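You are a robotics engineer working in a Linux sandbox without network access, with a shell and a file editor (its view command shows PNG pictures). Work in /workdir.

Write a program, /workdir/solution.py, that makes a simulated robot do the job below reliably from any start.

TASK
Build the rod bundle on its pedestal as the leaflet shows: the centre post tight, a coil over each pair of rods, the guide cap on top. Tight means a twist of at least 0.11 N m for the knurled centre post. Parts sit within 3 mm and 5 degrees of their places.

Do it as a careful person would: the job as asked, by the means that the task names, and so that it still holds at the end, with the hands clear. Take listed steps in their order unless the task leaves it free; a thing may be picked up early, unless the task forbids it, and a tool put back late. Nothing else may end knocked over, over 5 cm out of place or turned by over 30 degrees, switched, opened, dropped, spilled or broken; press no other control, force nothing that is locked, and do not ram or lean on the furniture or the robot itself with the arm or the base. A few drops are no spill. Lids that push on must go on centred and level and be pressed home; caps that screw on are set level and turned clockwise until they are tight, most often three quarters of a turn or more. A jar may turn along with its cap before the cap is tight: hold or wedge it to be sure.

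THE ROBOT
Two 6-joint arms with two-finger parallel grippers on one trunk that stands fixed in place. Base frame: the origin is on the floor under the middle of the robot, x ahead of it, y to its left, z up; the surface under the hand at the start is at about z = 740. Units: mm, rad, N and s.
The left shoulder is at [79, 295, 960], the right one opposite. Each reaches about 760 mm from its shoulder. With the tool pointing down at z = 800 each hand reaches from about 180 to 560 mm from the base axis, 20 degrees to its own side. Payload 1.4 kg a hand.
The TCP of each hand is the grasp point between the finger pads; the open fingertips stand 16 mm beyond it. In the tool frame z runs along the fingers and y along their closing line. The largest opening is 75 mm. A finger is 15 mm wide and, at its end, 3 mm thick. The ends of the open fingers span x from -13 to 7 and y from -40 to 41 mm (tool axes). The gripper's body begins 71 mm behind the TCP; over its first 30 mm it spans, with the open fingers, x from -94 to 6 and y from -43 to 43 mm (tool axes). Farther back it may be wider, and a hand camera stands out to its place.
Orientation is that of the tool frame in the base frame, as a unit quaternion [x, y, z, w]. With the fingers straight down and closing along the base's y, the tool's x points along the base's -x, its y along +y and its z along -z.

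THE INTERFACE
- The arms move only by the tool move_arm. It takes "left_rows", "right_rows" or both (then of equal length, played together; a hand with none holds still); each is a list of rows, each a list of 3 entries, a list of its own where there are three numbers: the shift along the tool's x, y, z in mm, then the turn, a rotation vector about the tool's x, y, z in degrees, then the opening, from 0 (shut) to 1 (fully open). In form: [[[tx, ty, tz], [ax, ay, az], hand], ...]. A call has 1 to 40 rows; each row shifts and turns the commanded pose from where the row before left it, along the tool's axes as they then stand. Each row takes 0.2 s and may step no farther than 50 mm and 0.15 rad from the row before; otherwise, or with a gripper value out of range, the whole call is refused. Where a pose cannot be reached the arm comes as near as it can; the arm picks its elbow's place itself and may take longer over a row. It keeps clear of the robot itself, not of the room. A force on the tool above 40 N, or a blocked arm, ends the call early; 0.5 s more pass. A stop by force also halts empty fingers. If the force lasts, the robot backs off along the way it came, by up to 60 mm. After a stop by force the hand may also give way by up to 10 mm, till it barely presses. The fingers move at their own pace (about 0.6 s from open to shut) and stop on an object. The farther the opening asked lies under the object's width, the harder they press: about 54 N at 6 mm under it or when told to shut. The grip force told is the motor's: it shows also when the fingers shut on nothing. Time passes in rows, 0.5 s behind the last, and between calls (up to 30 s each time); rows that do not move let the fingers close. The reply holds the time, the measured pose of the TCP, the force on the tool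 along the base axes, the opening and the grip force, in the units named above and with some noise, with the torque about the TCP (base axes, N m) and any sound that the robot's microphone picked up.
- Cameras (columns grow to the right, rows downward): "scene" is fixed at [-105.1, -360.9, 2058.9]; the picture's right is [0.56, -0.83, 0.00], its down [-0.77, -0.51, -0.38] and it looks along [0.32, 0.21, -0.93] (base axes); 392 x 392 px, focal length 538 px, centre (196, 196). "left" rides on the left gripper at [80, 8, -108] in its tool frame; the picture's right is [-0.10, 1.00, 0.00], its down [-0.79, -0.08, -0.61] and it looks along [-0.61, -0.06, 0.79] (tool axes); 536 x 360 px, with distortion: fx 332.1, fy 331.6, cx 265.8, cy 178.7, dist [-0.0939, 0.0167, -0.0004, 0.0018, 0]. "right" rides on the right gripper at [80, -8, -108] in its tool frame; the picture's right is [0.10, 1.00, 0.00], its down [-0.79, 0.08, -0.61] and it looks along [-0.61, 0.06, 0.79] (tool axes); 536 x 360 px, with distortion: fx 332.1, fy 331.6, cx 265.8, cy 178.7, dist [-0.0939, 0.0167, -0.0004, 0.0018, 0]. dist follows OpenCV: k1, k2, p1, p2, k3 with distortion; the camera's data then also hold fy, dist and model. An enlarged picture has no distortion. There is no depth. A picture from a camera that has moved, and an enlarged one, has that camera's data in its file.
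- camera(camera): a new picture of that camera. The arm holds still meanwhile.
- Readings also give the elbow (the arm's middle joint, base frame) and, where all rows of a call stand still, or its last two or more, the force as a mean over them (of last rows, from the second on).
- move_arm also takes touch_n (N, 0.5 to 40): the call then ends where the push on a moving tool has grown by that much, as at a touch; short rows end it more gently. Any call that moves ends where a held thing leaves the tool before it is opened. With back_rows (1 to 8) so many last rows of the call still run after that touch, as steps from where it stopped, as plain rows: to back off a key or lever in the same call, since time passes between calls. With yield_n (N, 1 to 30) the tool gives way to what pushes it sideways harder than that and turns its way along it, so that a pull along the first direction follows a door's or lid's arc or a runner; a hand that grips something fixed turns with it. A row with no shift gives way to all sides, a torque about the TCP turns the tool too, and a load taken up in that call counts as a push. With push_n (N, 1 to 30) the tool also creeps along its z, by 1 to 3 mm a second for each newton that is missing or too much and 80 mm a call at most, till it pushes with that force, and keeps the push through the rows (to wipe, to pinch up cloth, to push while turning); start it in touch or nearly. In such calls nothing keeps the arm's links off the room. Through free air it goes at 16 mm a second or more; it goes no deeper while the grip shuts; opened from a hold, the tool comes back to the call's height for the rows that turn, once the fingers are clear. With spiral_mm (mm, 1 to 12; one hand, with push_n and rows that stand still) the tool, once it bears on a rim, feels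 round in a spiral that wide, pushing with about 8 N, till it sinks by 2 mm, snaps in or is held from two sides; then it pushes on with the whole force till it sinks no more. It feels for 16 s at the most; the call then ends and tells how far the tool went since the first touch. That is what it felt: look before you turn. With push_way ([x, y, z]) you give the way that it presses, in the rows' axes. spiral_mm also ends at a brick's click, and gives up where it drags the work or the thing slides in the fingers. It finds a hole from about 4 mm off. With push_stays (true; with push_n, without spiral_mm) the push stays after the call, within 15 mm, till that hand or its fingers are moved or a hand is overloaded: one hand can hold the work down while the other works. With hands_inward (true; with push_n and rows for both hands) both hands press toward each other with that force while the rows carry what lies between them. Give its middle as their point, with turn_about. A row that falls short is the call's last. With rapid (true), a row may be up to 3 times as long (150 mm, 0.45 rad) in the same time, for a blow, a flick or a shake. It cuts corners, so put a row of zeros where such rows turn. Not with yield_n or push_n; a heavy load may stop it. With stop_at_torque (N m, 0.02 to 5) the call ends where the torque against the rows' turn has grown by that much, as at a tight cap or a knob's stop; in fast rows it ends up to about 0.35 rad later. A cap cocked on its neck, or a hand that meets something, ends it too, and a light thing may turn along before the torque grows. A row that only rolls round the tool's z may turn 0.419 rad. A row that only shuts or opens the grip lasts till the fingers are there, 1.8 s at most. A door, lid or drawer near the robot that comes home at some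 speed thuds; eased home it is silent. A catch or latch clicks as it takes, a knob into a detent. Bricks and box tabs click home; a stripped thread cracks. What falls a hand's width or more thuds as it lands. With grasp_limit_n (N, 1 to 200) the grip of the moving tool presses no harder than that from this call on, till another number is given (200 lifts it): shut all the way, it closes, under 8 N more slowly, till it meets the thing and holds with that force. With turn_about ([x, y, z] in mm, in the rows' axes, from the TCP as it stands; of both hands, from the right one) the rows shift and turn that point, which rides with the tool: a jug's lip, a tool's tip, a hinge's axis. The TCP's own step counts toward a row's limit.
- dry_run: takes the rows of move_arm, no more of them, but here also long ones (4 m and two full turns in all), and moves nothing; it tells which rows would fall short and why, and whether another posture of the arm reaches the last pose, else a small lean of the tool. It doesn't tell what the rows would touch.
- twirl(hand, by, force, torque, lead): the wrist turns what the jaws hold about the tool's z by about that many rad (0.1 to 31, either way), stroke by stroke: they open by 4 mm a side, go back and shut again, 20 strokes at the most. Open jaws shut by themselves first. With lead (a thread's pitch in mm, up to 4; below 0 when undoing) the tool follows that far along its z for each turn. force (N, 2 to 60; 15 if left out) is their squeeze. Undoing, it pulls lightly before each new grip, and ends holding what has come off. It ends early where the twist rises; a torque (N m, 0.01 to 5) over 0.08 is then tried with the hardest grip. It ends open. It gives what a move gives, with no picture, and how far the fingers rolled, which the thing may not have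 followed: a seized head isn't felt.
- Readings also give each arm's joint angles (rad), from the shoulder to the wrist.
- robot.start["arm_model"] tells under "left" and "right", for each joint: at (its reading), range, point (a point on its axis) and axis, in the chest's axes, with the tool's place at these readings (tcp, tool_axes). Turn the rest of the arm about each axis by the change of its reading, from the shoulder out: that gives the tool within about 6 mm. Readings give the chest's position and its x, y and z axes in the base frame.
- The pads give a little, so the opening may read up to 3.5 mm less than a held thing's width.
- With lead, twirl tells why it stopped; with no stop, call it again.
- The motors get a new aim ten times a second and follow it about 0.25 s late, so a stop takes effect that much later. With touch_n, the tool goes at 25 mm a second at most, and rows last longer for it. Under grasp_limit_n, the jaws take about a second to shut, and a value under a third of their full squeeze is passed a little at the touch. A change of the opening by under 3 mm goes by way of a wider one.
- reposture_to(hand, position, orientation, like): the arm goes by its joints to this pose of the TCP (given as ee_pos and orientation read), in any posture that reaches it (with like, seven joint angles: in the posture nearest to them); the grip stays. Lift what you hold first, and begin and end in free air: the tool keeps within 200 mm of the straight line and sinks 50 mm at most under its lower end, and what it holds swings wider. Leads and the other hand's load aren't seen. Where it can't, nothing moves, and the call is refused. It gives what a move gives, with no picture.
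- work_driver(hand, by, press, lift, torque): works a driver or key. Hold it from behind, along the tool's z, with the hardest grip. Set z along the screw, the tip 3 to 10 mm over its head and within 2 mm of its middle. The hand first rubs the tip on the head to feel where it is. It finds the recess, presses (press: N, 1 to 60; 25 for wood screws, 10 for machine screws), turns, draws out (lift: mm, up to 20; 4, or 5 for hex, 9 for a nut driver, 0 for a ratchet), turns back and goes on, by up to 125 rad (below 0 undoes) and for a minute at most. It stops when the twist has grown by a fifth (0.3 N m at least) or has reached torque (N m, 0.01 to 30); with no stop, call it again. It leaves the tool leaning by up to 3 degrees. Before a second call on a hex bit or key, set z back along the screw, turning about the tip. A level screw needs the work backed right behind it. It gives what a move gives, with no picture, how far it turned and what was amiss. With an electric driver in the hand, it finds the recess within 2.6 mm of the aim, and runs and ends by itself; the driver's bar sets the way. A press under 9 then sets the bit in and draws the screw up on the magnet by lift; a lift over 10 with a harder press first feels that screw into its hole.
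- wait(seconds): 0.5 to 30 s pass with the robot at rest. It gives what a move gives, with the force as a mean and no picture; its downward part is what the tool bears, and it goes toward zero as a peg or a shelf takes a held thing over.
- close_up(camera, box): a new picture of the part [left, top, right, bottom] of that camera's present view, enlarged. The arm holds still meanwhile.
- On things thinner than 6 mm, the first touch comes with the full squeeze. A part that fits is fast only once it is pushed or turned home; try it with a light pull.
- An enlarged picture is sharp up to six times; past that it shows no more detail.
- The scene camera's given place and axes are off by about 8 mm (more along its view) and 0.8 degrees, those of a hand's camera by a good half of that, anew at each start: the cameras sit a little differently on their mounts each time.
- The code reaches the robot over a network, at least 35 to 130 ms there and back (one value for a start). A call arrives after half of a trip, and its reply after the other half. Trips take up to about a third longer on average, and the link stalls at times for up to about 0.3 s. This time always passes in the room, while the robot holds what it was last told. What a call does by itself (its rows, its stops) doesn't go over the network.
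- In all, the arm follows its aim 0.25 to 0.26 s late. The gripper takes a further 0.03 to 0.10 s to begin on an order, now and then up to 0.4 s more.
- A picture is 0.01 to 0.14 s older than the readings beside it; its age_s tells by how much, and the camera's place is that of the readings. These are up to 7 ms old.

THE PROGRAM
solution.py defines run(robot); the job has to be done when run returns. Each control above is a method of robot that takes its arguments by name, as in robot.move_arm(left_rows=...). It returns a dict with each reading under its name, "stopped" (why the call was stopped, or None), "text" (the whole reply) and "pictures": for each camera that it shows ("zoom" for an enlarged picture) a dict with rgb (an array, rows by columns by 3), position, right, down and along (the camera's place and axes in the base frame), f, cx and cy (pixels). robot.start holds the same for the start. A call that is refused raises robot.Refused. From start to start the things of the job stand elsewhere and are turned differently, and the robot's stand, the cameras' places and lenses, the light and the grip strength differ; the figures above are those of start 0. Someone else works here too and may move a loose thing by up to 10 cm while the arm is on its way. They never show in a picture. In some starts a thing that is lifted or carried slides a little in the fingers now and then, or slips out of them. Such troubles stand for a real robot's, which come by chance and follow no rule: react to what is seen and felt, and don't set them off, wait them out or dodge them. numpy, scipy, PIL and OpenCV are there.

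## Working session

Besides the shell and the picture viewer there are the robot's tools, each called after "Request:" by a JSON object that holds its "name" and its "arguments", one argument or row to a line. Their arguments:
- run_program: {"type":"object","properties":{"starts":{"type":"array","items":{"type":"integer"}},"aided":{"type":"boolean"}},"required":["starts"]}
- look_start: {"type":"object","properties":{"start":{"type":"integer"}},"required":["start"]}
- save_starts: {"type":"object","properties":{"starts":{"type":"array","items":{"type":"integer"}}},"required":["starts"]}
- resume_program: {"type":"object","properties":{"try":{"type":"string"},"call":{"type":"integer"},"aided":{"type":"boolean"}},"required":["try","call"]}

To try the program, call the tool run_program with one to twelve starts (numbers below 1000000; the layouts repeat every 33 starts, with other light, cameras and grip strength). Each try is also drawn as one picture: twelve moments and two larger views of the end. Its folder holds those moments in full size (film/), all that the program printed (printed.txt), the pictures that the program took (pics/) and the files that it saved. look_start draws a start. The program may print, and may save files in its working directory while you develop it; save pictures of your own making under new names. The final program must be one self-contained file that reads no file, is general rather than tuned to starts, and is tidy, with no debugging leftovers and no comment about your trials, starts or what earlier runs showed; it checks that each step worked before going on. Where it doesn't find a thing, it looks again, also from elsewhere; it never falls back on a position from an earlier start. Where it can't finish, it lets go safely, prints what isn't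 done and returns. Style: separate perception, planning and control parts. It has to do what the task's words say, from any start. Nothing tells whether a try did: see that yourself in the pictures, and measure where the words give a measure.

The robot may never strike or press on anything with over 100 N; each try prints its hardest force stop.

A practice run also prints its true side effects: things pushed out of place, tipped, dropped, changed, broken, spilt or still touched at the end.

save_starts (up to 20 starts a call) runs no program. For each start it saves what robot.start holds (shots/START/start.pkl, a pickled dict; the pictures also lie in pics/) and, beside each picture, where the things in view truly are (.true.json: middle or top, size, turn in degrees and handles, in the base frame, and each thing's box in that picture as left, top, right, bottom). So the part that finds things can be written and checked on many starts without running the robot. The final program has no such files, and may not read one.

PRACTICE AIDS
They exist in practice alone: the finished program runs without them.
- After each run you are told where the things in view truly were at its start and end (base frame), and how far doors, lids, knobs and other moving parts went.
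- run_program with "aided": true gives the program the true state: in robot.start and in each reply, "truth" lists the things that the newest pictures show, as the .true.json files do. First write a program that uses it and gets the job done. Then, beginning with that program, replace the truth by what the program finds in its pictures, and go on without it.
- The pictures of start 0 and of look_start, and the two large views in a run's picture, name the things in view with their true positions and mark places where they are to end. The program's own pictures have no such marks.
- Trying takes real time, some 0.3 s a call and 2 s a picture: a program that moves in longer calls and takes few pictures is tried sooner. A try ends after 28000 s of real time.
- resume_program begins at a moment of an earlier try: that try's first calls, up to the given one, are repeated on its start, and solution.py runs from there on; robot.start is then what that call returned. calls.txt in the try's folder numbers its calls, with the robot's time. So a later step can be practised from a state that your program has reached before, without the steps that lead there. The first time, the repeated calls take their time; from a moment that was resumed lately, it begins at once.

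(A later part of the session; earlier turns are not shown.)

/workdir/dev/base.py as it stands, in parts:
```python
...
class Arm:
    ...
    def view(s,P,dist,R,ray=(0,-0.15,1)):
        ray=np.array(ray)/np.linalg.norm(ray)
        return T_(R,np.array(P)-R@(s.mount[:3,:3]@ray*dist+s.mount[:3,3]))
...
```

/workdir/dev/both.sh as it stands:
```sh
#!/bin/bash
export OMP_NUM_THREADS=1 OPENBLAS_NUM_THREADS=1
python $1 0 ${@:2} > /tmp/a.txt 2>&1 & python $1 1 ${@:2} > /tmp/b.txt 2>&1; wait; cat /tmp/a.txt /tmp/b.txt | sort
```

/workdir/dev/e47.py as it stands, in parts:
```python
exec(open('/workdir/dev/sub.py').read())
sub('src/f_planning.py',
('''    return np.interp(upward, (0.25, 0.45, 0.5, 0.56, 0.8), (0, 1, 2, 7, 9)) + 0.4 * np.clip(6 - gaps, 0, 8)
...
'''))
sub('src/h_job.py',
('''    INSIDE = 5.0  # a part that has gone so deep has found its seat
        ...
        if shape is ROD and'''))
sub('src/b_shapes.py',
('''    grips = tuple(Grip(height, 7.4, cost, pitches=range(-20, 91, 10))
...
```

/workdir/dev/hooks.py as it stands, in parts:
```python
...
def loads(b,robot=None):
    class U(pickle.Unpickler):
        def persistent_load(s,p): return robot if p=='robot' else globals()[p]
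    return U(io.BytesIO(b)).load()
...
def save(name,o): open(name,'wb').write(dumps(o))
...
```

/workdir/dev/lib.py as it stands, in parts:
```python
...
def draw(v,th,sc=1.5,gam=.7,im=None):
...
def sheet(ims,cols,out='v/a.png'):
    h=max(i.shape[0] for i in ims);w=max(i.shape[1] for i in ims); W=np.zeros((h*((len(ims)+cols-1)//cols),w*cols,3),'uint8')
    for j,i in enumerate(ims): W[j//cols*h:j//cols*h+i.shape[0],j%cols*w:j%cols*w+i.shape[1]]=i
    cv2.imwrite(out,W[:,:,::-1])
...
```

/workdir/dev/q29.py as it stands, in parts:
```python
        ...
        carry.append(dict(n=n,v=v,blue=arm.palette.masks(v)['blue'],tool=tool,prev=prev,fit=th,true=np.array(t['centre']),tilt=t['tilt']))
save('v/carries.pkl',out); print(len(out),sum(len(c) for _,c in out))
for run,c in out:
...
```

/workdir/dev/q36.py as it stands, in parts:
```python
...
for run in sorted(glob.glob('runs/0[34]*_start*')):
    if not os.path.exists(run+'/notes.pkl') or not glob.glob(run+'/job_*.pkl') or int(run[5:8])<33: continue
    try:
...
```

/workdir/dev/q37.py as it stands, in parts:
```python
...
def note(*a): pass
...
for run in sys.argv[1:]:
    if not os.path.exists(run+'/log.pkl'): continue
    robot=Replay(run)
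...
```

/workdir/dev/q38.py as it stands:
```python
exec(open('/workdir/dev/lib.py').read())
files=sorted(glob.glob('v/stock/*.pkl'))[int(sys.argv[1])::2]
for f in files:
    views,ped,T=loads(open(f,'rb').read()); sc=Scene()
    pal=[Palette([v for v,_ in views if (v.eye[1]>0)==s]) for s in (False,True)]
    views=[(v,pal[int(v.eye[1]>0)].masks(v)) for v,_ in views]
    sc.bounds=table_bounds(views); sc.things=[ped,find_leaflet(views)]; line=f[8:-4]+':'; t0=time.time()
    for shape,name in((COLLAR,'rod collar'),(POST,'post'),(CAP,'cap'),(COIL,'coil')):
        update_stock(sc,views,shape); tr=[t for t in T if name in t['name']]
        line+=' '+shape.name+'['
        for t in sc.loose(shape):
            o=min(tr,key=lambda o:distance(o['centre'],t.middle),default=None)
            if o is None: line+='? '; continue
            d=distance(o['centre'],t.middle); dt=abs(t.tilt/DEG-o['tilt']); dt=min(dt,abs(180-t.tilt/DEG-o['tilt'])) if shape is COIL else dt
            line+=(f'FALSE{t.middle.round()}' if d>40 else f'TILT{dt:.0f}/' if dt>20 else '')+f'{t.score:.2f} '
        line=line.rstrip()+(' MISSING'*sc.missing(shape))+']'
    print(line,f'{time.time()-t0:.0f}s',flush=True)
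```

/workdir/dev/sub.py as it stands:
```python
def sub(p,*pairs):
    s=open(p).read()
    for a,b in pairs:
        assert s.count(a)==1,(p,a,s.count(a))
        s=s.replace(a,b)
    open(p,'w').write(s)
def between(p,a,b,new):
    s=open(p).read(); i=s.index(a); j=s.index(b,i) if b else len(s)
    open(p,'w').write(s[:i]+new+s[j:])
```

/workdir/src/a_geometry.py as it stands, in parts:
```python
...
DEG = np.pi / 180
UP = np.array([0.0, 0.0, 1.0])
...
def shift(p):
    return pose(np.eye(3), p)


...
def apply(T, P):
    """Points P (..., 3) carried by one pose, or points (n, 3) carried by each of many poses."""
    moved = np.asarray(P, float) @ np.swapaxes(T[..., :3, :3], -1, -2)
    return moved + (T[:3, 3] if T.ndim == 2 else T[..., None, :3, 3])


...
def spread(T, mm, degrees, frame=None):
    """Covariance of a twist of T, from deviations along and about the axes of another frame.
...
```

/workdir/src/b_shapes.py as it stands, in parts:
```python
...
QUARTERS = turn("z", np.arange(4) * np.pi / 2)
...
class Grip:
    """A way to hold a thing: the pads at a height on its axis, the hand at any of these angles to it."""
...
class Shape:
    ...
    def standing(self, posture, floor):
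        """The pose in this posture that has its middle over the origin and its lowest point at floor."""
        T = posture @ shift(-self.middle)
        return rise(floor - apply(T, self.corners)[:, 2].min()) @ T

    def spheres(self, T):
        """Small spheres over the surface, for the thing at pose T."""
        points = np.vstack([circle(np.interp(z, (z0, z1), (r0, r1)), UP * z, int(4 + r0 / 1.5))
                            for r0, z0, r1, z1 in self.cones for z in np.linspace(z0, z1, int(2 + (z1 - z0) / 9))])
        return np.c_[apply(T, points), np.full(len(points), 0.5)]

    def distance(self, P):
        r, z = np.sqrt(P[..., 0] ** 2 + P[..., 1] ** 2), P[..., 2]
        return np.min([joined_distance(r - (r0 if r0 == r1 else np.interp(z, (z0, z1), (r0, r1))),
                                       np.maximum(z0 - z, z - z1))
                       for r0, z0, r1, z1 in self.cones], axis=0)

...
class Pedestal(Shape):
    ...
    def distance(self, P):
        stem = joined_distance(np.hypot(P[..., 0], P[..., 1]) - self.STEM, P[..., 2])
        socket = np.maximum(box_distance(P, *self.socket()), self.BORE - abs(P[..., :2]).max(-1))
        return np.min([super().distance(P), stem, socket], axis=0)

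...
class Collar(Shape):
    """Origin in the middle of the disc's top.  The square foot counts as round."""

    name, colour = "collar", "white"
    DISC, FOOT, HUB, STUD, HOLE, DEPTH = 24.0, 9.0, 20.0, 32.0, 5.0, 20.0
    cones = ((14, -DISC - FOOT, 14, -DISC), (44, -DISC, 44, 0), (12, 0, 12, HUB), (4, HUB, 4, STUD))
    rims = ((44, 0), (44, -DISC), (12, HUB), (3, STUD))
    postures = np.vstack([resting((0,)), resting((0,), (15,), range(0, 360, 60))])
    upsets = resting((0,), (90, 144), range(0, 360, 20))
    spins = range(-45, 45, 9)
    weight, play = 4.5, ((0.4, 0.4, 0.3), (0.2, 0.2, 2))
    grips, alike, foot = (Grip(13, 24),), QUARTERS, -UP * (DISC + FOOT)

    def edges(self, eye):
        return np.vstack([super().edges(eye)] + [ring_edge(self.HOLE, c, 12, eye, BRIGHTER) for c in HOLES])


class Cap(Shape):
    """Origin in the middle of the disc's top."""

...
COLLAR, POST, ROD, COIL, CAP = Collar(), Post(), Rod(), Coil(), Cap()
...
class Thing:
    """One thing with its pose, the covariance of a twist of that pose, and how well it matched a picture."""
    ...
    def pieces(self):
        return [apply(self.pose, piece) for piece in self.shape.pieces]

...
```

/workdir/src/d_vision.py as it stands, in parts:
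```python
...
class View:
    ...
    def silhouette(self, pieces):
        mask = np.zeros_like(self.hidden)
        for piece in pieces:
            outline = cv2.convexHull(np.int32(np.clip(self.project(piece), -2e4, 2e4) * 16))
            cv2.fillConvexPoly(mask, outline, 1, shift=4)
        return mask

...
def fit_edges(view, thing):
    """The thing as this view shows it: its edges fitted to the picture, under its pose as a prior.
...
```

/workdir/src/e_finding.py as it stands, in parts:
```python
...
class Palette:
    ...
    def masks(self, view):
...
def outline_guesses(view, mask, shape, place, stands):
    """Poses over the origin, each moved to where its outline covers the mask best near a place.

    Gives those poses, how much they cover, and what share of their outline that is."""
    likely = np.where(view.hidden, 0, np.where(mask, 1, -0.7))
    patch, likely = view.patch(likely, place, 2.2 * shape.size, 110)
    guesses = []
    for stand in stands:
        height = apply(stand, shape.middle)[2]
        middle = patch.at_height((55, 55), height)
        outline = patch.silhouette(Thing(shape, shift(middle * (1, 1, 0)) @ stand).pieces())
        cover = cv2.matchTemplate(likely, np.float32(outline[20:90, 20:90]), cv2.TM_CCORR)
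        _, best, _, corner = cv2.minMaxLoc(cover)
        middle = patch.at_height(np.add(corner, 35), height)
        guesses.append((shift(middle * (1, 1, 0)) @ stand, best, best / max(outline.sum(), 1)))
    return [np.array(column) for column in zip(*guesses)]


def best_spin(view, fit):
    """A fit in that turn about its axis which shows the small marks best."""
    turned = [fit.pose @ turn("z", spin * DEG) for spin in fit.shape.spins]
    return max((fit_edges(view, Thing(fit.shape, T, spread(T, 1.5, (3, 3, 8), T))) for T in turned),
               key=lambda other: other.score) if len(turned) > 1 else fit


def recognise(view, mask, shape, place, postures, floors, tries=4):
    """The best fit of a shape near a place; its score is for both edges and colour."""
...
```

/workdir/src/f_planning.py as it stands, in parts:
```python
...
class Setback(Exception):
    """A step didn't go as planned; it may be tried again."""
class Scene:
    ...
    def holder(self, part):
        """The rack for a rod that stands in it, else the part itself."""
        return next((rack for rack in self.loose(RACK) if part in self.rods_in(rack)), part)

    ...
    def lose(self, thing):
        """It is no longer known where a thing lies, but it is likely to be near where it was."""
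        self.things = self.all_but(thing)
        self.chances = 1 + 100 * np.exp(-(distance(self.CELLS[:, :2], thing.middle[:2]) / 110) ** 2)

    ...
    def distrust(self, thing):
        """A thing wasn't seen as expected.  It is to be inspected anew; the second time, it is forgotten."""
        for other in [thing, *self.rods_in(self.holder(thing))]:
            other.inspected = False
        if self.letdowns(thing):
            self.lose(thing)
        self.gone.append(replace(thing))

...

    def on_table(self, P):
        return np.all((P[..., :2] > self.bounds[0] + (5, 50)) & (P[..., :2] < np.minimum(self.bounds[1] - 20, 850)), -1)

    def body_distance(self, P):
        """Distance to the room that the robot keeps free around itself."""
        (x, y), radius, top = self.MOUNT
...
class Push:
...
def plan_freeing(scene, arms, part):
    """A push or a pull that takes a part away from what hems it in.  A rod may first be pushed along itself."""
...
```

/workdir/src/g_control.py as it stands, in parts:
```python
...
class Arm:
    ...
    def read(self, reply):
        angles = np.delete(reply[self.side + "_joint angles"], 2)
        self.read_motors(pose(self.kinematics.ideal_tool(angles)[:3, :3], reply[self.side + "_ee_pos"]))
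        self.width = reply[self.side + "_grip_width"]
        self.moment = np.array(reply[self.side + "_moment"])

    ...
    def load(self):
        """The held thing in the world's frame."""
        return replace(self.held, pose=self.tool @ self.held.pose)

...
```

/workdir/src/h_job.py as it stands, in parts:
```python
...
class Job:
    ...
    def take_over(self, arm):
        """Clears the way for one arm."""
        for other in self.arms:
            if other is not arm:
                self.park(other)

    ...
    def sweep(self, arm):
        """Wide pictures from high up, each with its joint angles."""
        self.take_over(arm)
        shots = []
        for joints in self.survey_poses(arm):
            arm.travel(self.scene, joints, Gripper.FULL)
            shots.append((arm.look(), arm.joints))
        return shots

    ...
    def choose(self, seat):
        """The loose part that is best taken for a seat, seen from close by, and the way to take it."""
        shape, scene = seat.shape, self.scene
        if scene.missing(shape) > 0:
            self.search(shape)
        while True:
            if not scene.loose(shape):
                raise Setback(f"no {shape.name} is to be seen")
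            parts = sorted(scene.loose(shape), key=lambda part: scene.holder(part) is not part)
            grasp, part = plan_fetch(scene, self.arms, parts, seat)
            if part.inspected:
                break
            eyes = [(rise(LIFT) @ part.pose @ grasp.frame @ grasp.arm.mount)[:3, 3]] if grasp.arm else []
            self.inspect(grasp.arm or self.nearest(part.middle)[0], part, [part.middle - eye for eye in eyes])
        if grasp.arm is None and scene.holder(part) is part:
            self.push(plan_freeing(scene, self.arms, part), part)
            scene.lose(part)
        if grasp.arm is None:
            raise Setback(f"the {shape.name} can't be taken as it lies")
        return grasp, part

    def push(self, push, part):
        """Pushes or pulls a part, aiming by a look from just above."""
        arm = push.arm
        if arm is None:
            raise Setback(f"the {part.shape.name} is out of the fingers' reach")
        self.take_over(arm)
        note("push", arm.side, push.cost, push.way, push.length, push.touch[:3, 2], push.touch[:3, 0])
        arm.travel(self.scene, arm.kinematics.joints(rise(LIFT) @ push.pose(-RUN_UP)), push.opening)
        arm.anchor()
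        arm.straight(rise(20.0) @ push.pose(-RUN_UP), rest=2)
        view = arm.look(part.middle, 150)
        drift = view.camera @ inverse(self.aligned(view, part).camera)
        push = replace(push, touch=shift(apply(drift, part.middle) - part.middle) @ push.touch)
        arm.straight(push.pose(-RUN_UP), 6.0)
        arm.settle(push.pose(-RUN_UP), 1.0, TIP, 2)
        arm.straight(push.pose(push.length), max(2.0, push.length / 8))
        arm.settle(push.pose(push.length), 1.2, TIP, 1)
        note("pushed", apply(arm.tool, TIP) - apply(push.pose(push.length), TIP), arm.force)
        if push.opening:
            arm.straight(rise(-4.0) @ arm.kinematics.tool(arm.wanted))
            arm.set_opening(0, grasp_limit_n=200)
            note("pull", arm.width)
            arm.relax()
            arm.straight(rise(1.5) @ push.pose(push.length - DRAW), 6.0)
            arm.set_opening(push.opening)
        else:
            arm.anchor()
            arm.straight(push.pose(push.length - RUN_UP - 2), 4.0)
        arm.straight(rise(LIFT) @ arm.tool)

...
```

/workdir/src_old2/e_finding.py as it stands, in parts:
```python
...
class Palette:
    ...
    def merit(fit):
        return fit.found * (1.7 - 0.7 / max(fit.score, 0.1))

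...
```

```bash
cd /workdir && cat > /tmp/e4.py <<'EOF'
exec(open('/workdir/dev/sub.py').read())
between('src/e_finding.py','def recognise(view','def colour_share','''def recognise(view, mask, shape, place, postures, floors, tries=4):
    """The best fit of a shape near a place; its score is for both edges and colour.

    The postures that cover most of the mask are tried, and in any case the first one."""
    stands = [shape.standing(posture, floor) for posture in postures for floor in floors]
    poses, covers, shares = outline_guesses(view, mask, shape, place, stands)
    if shares[np.argmax(covers)] < 0.05:
        return None
    order, first = np.argsort(-covers)[:tries], np.argmax(covers[:len(floors)])
    fits = {i: fit_edges(view, Thing(shape, poses[i], spread(poses[i], (4, 4, 3 + len(floors)), 6)))
            for i in (*order, first)}
    fullest = max(order, key=lambda i: fits[i].score + covers[i] / covers.max())
    fits = [best_spin(view, fits[i]) for i in sorted({fullest, first})]
    for fit in fits:
        outline = (view.silhouette(fit.pieces()) > 0) & (view.hidden == 0)
        fit.score *= min(1.0, mask[outline].sum() / (0.45 * outline.sum() + 1))
    return max(fits, key=merit)


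''')
EOF
python /tmp/e4.py;  dev/both.sh dev/q38.py
```

```text
026_start18: collar[0.93] post[0.98] cap[0.91] coil[1.00 0.88 1.00 1.00] 1s
026_start25: collar[0.90] post[0.96] cap[0.86] coil[1.00 0.99 1.00 1.00] 1s
027_start51: collar[0.94] post[0.95] cap[0.89] coil[0.99 0.59 0.87 1.00] 1s
027_start58: collar[0.90] post[0.91] cap[0.90] coil[0.98 0.99 1.00 1.00] 1s
028_start38: collar[0.86] post[0.96] cap[0.79] coil[1.00 1.00 0.98 1.00] 1s
029_start66: collar[0.93] post[0.97] cap[0.84] coil[0.98 0.99 1.00 0.99] 2s
030_start71: collar[0.88] post[0.88] cap[0.80] coil[1.00 1.00 1.00 1.00] 1s
030_start84: collar[0.92] post[0.95] cap[0.92] coil[1.00 0.59 0.88 1.00] 1s
030_start91: collar[0.93] post[0.96] cap[0.89] coil[0.98 1.00 1.00 1.00] 1s
032_start42: collar[0.93] post[0.89] cap[0.87] coil[1.00 1.00 0.99 0.99] 1s
033_start49: collar[0.94] post[0.87] cap[0.89] coil[1.00 0.87 1.00 0.99] 1s
033_start54: collar[0.94] post[0.95] cap[0.88] coil[0.97 1.00 1.00 1.00] 1s
033_start63: collar[0.95] post[0.95] cap[0.87] coil[1.00 TILT68/0.87 0.99 0.72] 1s
040_start102: collar[0.93] post[0.96] cap[0.90] coil[1.00 1.00 0.97 1.00] 1s
040_start107: collar[0.89] post[0.89] cap[0.89] coil[0.86 1.00 0.96 1.00] 2s
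040_start111: collar[0.97] post[0.90] cap[0.79] coil[1.00 1.00 0.89 0.75] 1s
041_start101: collar[0.92] post[0.98] cap[0.86] coil[1.00 1.00 0.88 0.99] 2s
041_start103: collar[0.90] post[0.99] cap[0.80] coil[1.00 1.00 0.97 1.00] 1s
041_start107: collar[0.87] post[0.89] cap[0.89] coil[0.84 1.00 1.00 0.99] 2s
041_start119: collar[0.91] post[0.93] cap[0.84] coil[1.00 1.00 1.00 1.00] 1s
041_start123: collar[0.91] post[0.95] cap[0.89] coil[1.00 1.00 TILT77/0.72 1.00] 1s
041_start127: collar[0.90] post[0.75] cap[0.91] coil[0.76 0.91 1.00 1.00] 2s
```

```bash
cd /workdir && cat > dev/q39.py <<'EOF'
exec(open('/workdir/dev/lib.py').read())
src=open('src/e_finding.py').read(); a=src.index('def recognise(view'); b=src.index('def colour_share')
exec(src[a:b].replace('def recognise','def rec2').replace('return max(fits, key=merit)','return fits'))
names={COLLAR:'rod collar',POST:'post',CAP:'cap',COIL:'coil'}
for run in sorted(glob.glob('v/stock/*.pkl'))[int(sys.argv[1])::2]:
    run='runs/'+run[8:-4]
    try: N=loads(open(run+'/notes.pkl','rb').read()); n,job=loads(open(sorted(glob.glob(run+'/job_*.pkl'))[0],'rb').read(),None); start,log=pickle.load(open(run+'/log.pkl','rb'))
    except Exception as e: continue
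    last=None;cnt=0
    for tag,n,v,th,ex in N:
        if tag!='inspect' or n==last: continue
        last=n; tr=[t for t in log[n-1][2].get('truth',[]) if names[th.shape] in t['name'] and distance(t['centre'],th.middle)<45]
        if not tr: continue
        t=min(tr,key=lambda t:distance(t['centre'],th.middle))
        arm=[a for a in job.arms if a.side==log[n-1][1]['camera']][0]; m=arm.palette.masks(v)
        fits=rec2(v,m[th.shape.colour],th.shape,th.middle,th.shape.postures,[744.]) or []
        def ok(f):
            dt=abs(f.tilt/DEG-t['tilt']); return min(dt,abs(180-f.tilt/DEG-t['tilt']) if f.shape is COIL else 999)<12
        cnt+=1
        if not fits or not ok(max(fits,key=merit)) or not ok(max(fits,key=lambda f:f.score)):
            print(run[5:],n,th.shape.name,t['tilt'],[(round(f.tilt/DEG),round(f.score,2),f.found,round(merit(f))) for f in fits])
    print('~',run[5:],cnt)
EOF
dev/both.sh dev/q39.py | tr '\n' ';' | sed 's/;0/\n0/g'
```

```text
                                                          ~~~~~^^^^^^^^^^;                                                          ~~~~~^^^^^^^^^^;    last=n; tr=[t for t in log[n-1][2].get('truth',[]) if names[th.shape] in t['name'] and distance(t['centre'],th.middle)<45];    last=n; tr=[t for t in log[n-1][2].get('truth',[]) if names[th.shape] in t['name'] and distance(t['centre'],th.middle)<45];  File "/workdir/dev/q39.py", line 12, in <module>;  File "/workdir/dev/q39.py", line 12, in <module>;KeyError: <__main__.Rod object at 0x7f01d035b8c0>;KeyError: <__main__.Rod object at 0x7f5435d5b8c0>;Traceback (most recent call last):;Traceback (most recent call last):;
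```

```bash
cd /workdir && sed -i "s/if tag!='inspect' or n==last: continue/if tag!='inspect' or n==last or th is None or th.shape not in names: continue/" dev/q39.py; dev/both.sh dev/q39.py | tr '\n' ';' | sed 's/;0/\n0/g'
```

```text
032_start42 97 post 0 []
041_start103 109 collar 0 [(13, 0.47, 124, 26)]
041_start119 56 collar 0 [(16, 0.45, 96, 15), (21, 0.36, 75, -19)];~ 026_start25 2;~ 027_start58 2;~ 029_start66 7;~ 030_start84 8;~ 032_start42 13;~ 033_start54 6;~ 040_start102 7;~ 040_start111 7;~ 041_start103 10;~ 041_start119 11;~ 041_start127 1;dev/both.sh: line 4: 11579 Killed                     python $1 0 ${@:2} > /tmp/a.txt 2>&1
```

```bash
cd /workdir && free -g | head -2; cat > dev/q40.py <<'EOF'
exec(open('/workdir/dev/lib.py').read())
ims=[]
for run,k in (('runs/041_start119',56),('runs/041_start103',109),('runs/032_start42',97)):
    N=loads(open(run+'/notes.pkl','rb').read()); n,job=loads(open(sorted(glob.glob(run+'/job_*.pkl'))[0],'rb').read(),None); start,log=pickle.load(open(run+'/log.pkl','rb'))
    tag,n,v,th,ex=[x for x in N if x[1]==k][-1]; del N
    arm=[a for a in job.arms if a.side==log[n-1][1]['camera']][0]; m=arm.palette.masks(v)
    save(f'v/case_{k}.pkl',(v,m,th))
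    im=draw(v,th,1.0); ims.append(im); im=draw(v,None,1.0); im[m[th.shape.colour]]=(255,0,255); ims.append(im)
sheet(ims,2)
EOF
python dev/q40.py
```

```text
               total        used        free      shared  buff/cache   available
Mem:               3           0           2           0           1           3
```

View /workdir/v/a.png

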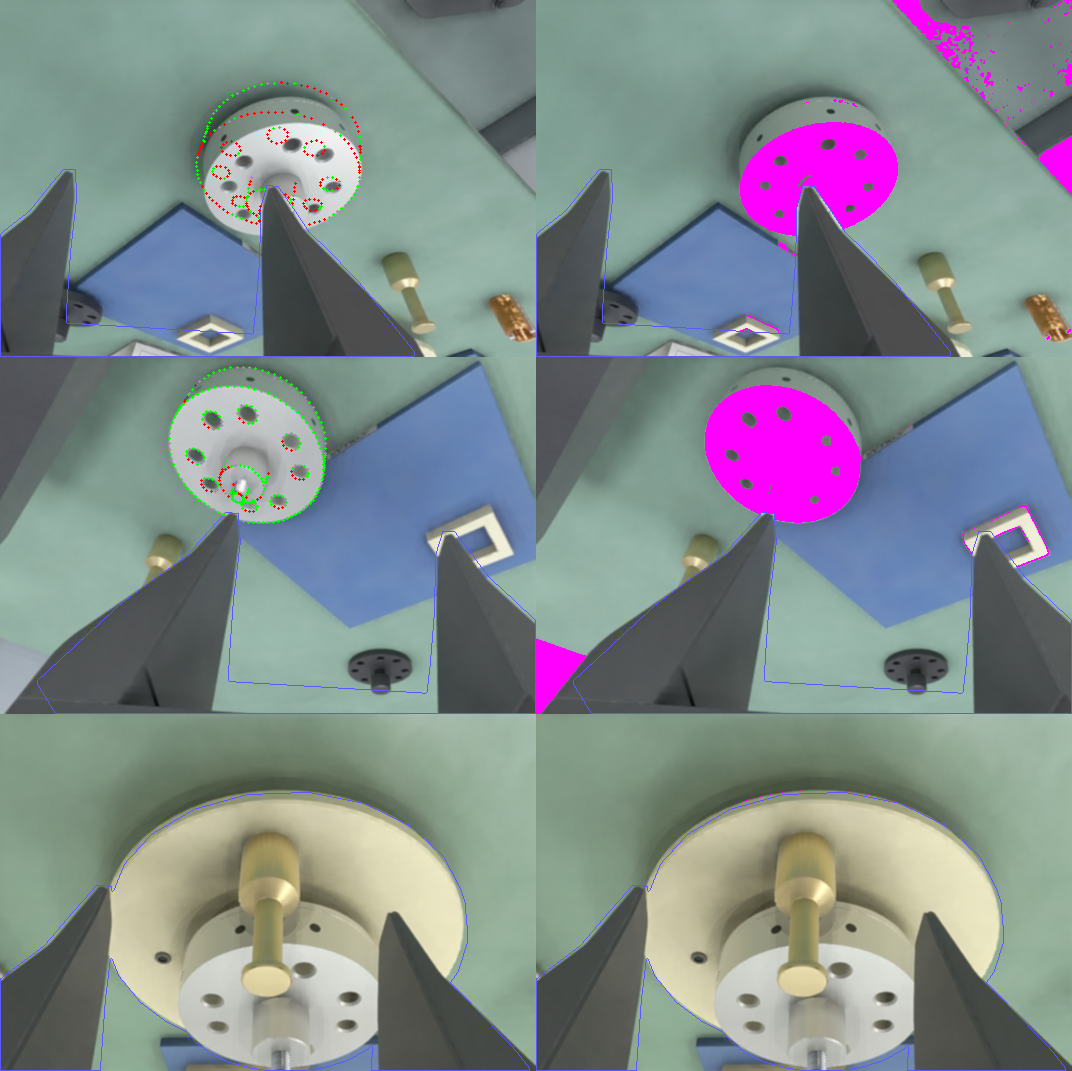

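```bash
cd /workdir && cat > /tmp/e5.py <<'EOF'
exec(open('/workdir/dev/sub.py').read())
sub('src/b_shapes.py',
('''    def spheres(self, T):
        """Small spheres over the surface''','''    def coloured(self, T):
        """The convex pieces that show the colour, for the thing at pose T."""
        return [apply(T, piece) for piece in self.pieces]

    def spheres(self, T):
        """Small spheres over the surface'''),
('''    grips, alike, foot = (Grip(13, 24),), QUARTERS, -UP * (DISC + FOOT)

''','''    grips, alike, foot = (Grip(13, 24),), QUARTERS, -UP * (DISC + FOOT)

    def coloured(self, T):
        """Only what faces upward looks white; the rest mirrors the table."""
        ups = [piece @ T[2, :3] for piece in self.pieces]
        return [piece[up > up.mean() - 1e-6] for piece, up in zip(super().coloured(T), ups)]

'''))
sub('src/e_finding.py',
("patch.silhouette(Thing(shape, shift(middle * (1, 1, 0)) @ stand).pieces())","patch.silhouette(shape.coloured(shift(middle * (1, 1, 0)) @ stand))"),
("(view.silhouette(fit.pieces()) > 0) & (view.hidden == 0)","(view.silhouette(shape.coloured(fit.pose)) > 0) & (view.hidden == 0)"))
sub('src/b_shapes.py',
('''        ups = [piece @ T[2, :3] for piece in self.pieces]
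        return [piece[up > up.mean() - 1e-6] for piece, up in zip(super().coloured(T), ups)]
''','''        return [piece[piece[:, 2] > piece[:, 2].mean()] for piece in super().coloured(T)]
'''))
sub('src/f_planning.py',
('''    def on_table(self, P):
        return np.all((P[..., :2] > self.bounds[0] + (5, 50)) & (P[..., :2] < np.minimum(self.bounds[1] - 20, 850)), -1)
''','''    def on_table(self, P):
        """Whether points lie on that part of the table which the arms can reach."""
        inside = np.all((P[..., :2] > self.bounds[0] + (5, 50)) & (P[..., :2] < self.bounds[1] - 20), -1)
        return inside & (distance(abs(P[..., :2]), self.MOUNT[0]) < 720)
'''))
EOF
python /tmp/e5.py;  dev/both.sh dev/q38.py | cut -d' ' -f1-3 | tr '\n' ' '; cat > dev/q41.py <<'EOF'
exec(open('/workdir/dev/lib.py').read())
for k in (56,109):
    v,m,th=loads(open(f'v/case_{k}.pkl','rb').read())
    f=recognise(v,m['white'],COLLAR,th.middle,COLLAR.postures,[744.]); print(f.middle,f.tilt/DEG,f.score,f.found)
EOF
python dev/q41.py
```

```text
026_start18: collar[0.93] post[0.98] 026_start25: collar[0.90] post[0.96] 027_start51: collar[0.93] post[0.95] 027_start58: collar[0.90] post[0.91] 028_start38: collar[0.86] post[0.96] 029_start66: collar[0.93] post[0.97] 030_start71: collar[0.88] post[0.88] 030_start84: collar[0.92] post[0.95] 030_start91: collar[0.92] post[0.96] 032_start42: collar[0.94] post[0.89] 033_start49: collar[0.94] post[0.87] 033_start54: collar[0.94] post[0.95] 033_start63: collar[0.95] post[0.95] 040_start102: collar[0.93] post[0.96] 040_start107: collar[0.89] post[0.89] 040_start111: collar[0.97] post[0.90] 041_start101: collar[0.91] post[0.98] 041_start103: collar[0.90] post[0.99] 041_start107: collar[0.87] post[0.89] 041_start119: collar[0.91] post[0.93] 041_start123: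 collar[0.91] post[0.95] 041_start127: collar[0.90] post[0.75] [ 342.03 -390.55  772.01] 0.4137893989388844 0.9605263157894737 219
[ 230.58 -290.41  772.15] 0.6676348603226958 0.8979591836734694 264
```

```bash
cd /workdir && cat > /tmp/e6.py <<'EOF'
exec(open('/workdir/dev/sub.py').read())
sub('src/h_job.py',
('''        if grasp.arm is None and scene.holder(part) is part:
            self.push(plan_freeing(scene, self.arms, part), part)
            scene.lose(part)
        if grasp.arm is None:
            raise Setback(f"the {shape.name} can't be taken as it lies")
        return grasp, part
''','''        if grasp.arm:
            return grasp, part
        push = plan_freeing(scene, self.arms, part) if scene.holder(part) is part else Push()
        if push.arm is None:
            scene.distrust(part)
            raise Setback(f"the {shape.name} is out of the fingers' reach")
        self.push(push, part)
        scene.lose(part)
        raise Setback(f"the {shape.name} had to be pushed clear")
'''),
('''        if arm is None:
            raise Setback(f"the {part.shape.name} is out of the fingers' reach")
        self.take_over(arm)
        note("push"''','''        self.take_over(arm)
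        note("push"'''))
EOF
python /tmp/e6.py; mkdir -p v/carr; sed -e "s#save('v/carries.pkl',out)#save('v/carr/'+os.path.basename(run)+'.pkl',out)#" dev/q29.py > dev/q29b.py; ls -la v/carries.pkl; for r in 030_start84 030_start91 032_start42 033_start49 033_start54 040_start102 040_start107 040_start111 041_start101 041_start103 041_start107 041_start119 041_start123; do python dev/q29b.py runs/$r | cut -c1-260; done
```

```text
-rw-r--r-- 1 agent agent 547184991 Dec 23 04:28 v/carries.pkl
8 30
runs/030_start84 215 [-0.6 -1.  -1.5 -0.8 -1.6 -2.5 -2.8 -2.4 -2.9 -3.2 -2.4 -1.3 -2.2 -0.7] [1, 0, 0, 0, 0, 0, 0, 0, 0, 0, 0, 3, 2, 2] [1, 1, 1, 2, 2, 4, 4, 4, 4, 4, 3, 2, 0, 0]
8 22
runs/030_start91 196 [ 3.3 -1.2 -1.1 -2.1 -2.6 -1.5] [4, 5, 2, 2, 2, 3] [0, 2, 2, 0, 1, 1]
8 25
8 18
8 19
8 28
4 86
runs/040_start107 217 [-0.5 -0.7  2.   6.3  7.5  5.1  6.   2.7  5.9  8.  10.9 10.1  9.   7.5] [1, 2, 1, 1, 6, 6, 6, 6, 6, 6, 6, 6, 6, 7] [0, 2, 2, 5, 1, 1, 1, 4, 1, 3, 3, 3, 3, 4]
9 27
runs/040_start111 231 [-0.5 -3.1 -1.8 -1.2 -1.5] [1, 1, 34, 0, 1] [1, 32, 35, 0, 0]
10 51
runs/041_start101 360 [ 0.  -0.7 -0.9  0.   1.   1.9 -0.1  0.3] [1, 2, 2, 3, 3, 7, 6, 6] [2, 0, 0, 1, 5, 2, 4, 4]
runs/041_start101 390 [ -0.3   1.2   2.3   2.5   4.5   5.1   2.6   1.8  -0.3 -24.6] [1, 2, 2, 2, 2, 2, 3, 4, 2, 1] [1, 2, 1, 3, 12, 12, 13, 14, 13, 13]
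runs/041_start101 441 [ -0.1 -11.6] [1, 0] [1, 1]
8 20
runs/041_start103 322 [0.  3.4] [0, 1] [0, 3]
8 24
8 23
runs/041_start119 235 [ 0.4 -0.6  0.6  0.3 -0.5 -0.4 -2. ] [1, 1, 6, 0, 0, 1, 1] [1, 5, 6, 1, 2, 2, 4]
8 20
runs/041_start123 246 [-1.2  4.8 11.  10.7  8.6  9. ] [1, 1, 1, 1, 1, 1] [1, 1, 1, 1, 1, 4]
```

```bash
cd /workdir && wc -l src/*.py && ls runs | tail -15 && ls dev | tr '\n' ' '
```

```text
   105 src/a_geometry.py
   436 src/b_shapes.py
   128 src/c_robot.py
   169 src/d_vision.py
   456 src/e_finding.py
   719 src/f_planning.py
   194 src/g_control.py
   660 src/h_job.py
  2867 total
034_start63
035_start63
036_start63
037_start63
038_start63
039_start116
040_start102
040_start107
040_start111
041_start101
041_start103
041_start107
041_start119
041_start123
041_start127
a1.py a2.py b1.py base.py both.sh c1.py c2.py c3.py c4.py cal.pkl cal2.pkl e2.py e3.py e30.py e31.py e32.py e33.py e34.py e35.py e36.py e37.py e38.py e39.py e4.py e40.py e41.py e42.py e43.py e44.py e45.py e46.py e47.py e5.py e6.py fit.py g1.py g2.py g3.py g4.py g5.py h1.py h2.py h3.py h4.py h5.py hooks.py judge.py k0.py k1.py k2.py k3.py k4.py kin.py lib.py m1.py m2.py m3.py m4.py m5.py m6.py m7.py m8.py p1.py p10.py p11.py p2.py p3.py p4.py p5.py p6.py p7.py p8.py p9.py pecks.pkl q1.py q10.py q11.py q12.py q13.py q2.py q20.py q21.py q22.py q23.py q24.py q25.py q26.py q27.py q28.py q29.py q29b.py q3.py q30.py q31.py q32.py q33.py q34.py q35.py q36.py q37.py q38.py q39.py q4.py q40.py q41.py q5.py q6.py q7.py q8.py q9.py r1.py r2.py r3.py s1.py show.py sub.py t1.py t10.py t2.py t3.py t4.py t5.py t6.py t7.py t8.py t9.py tr.py world.py 
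```

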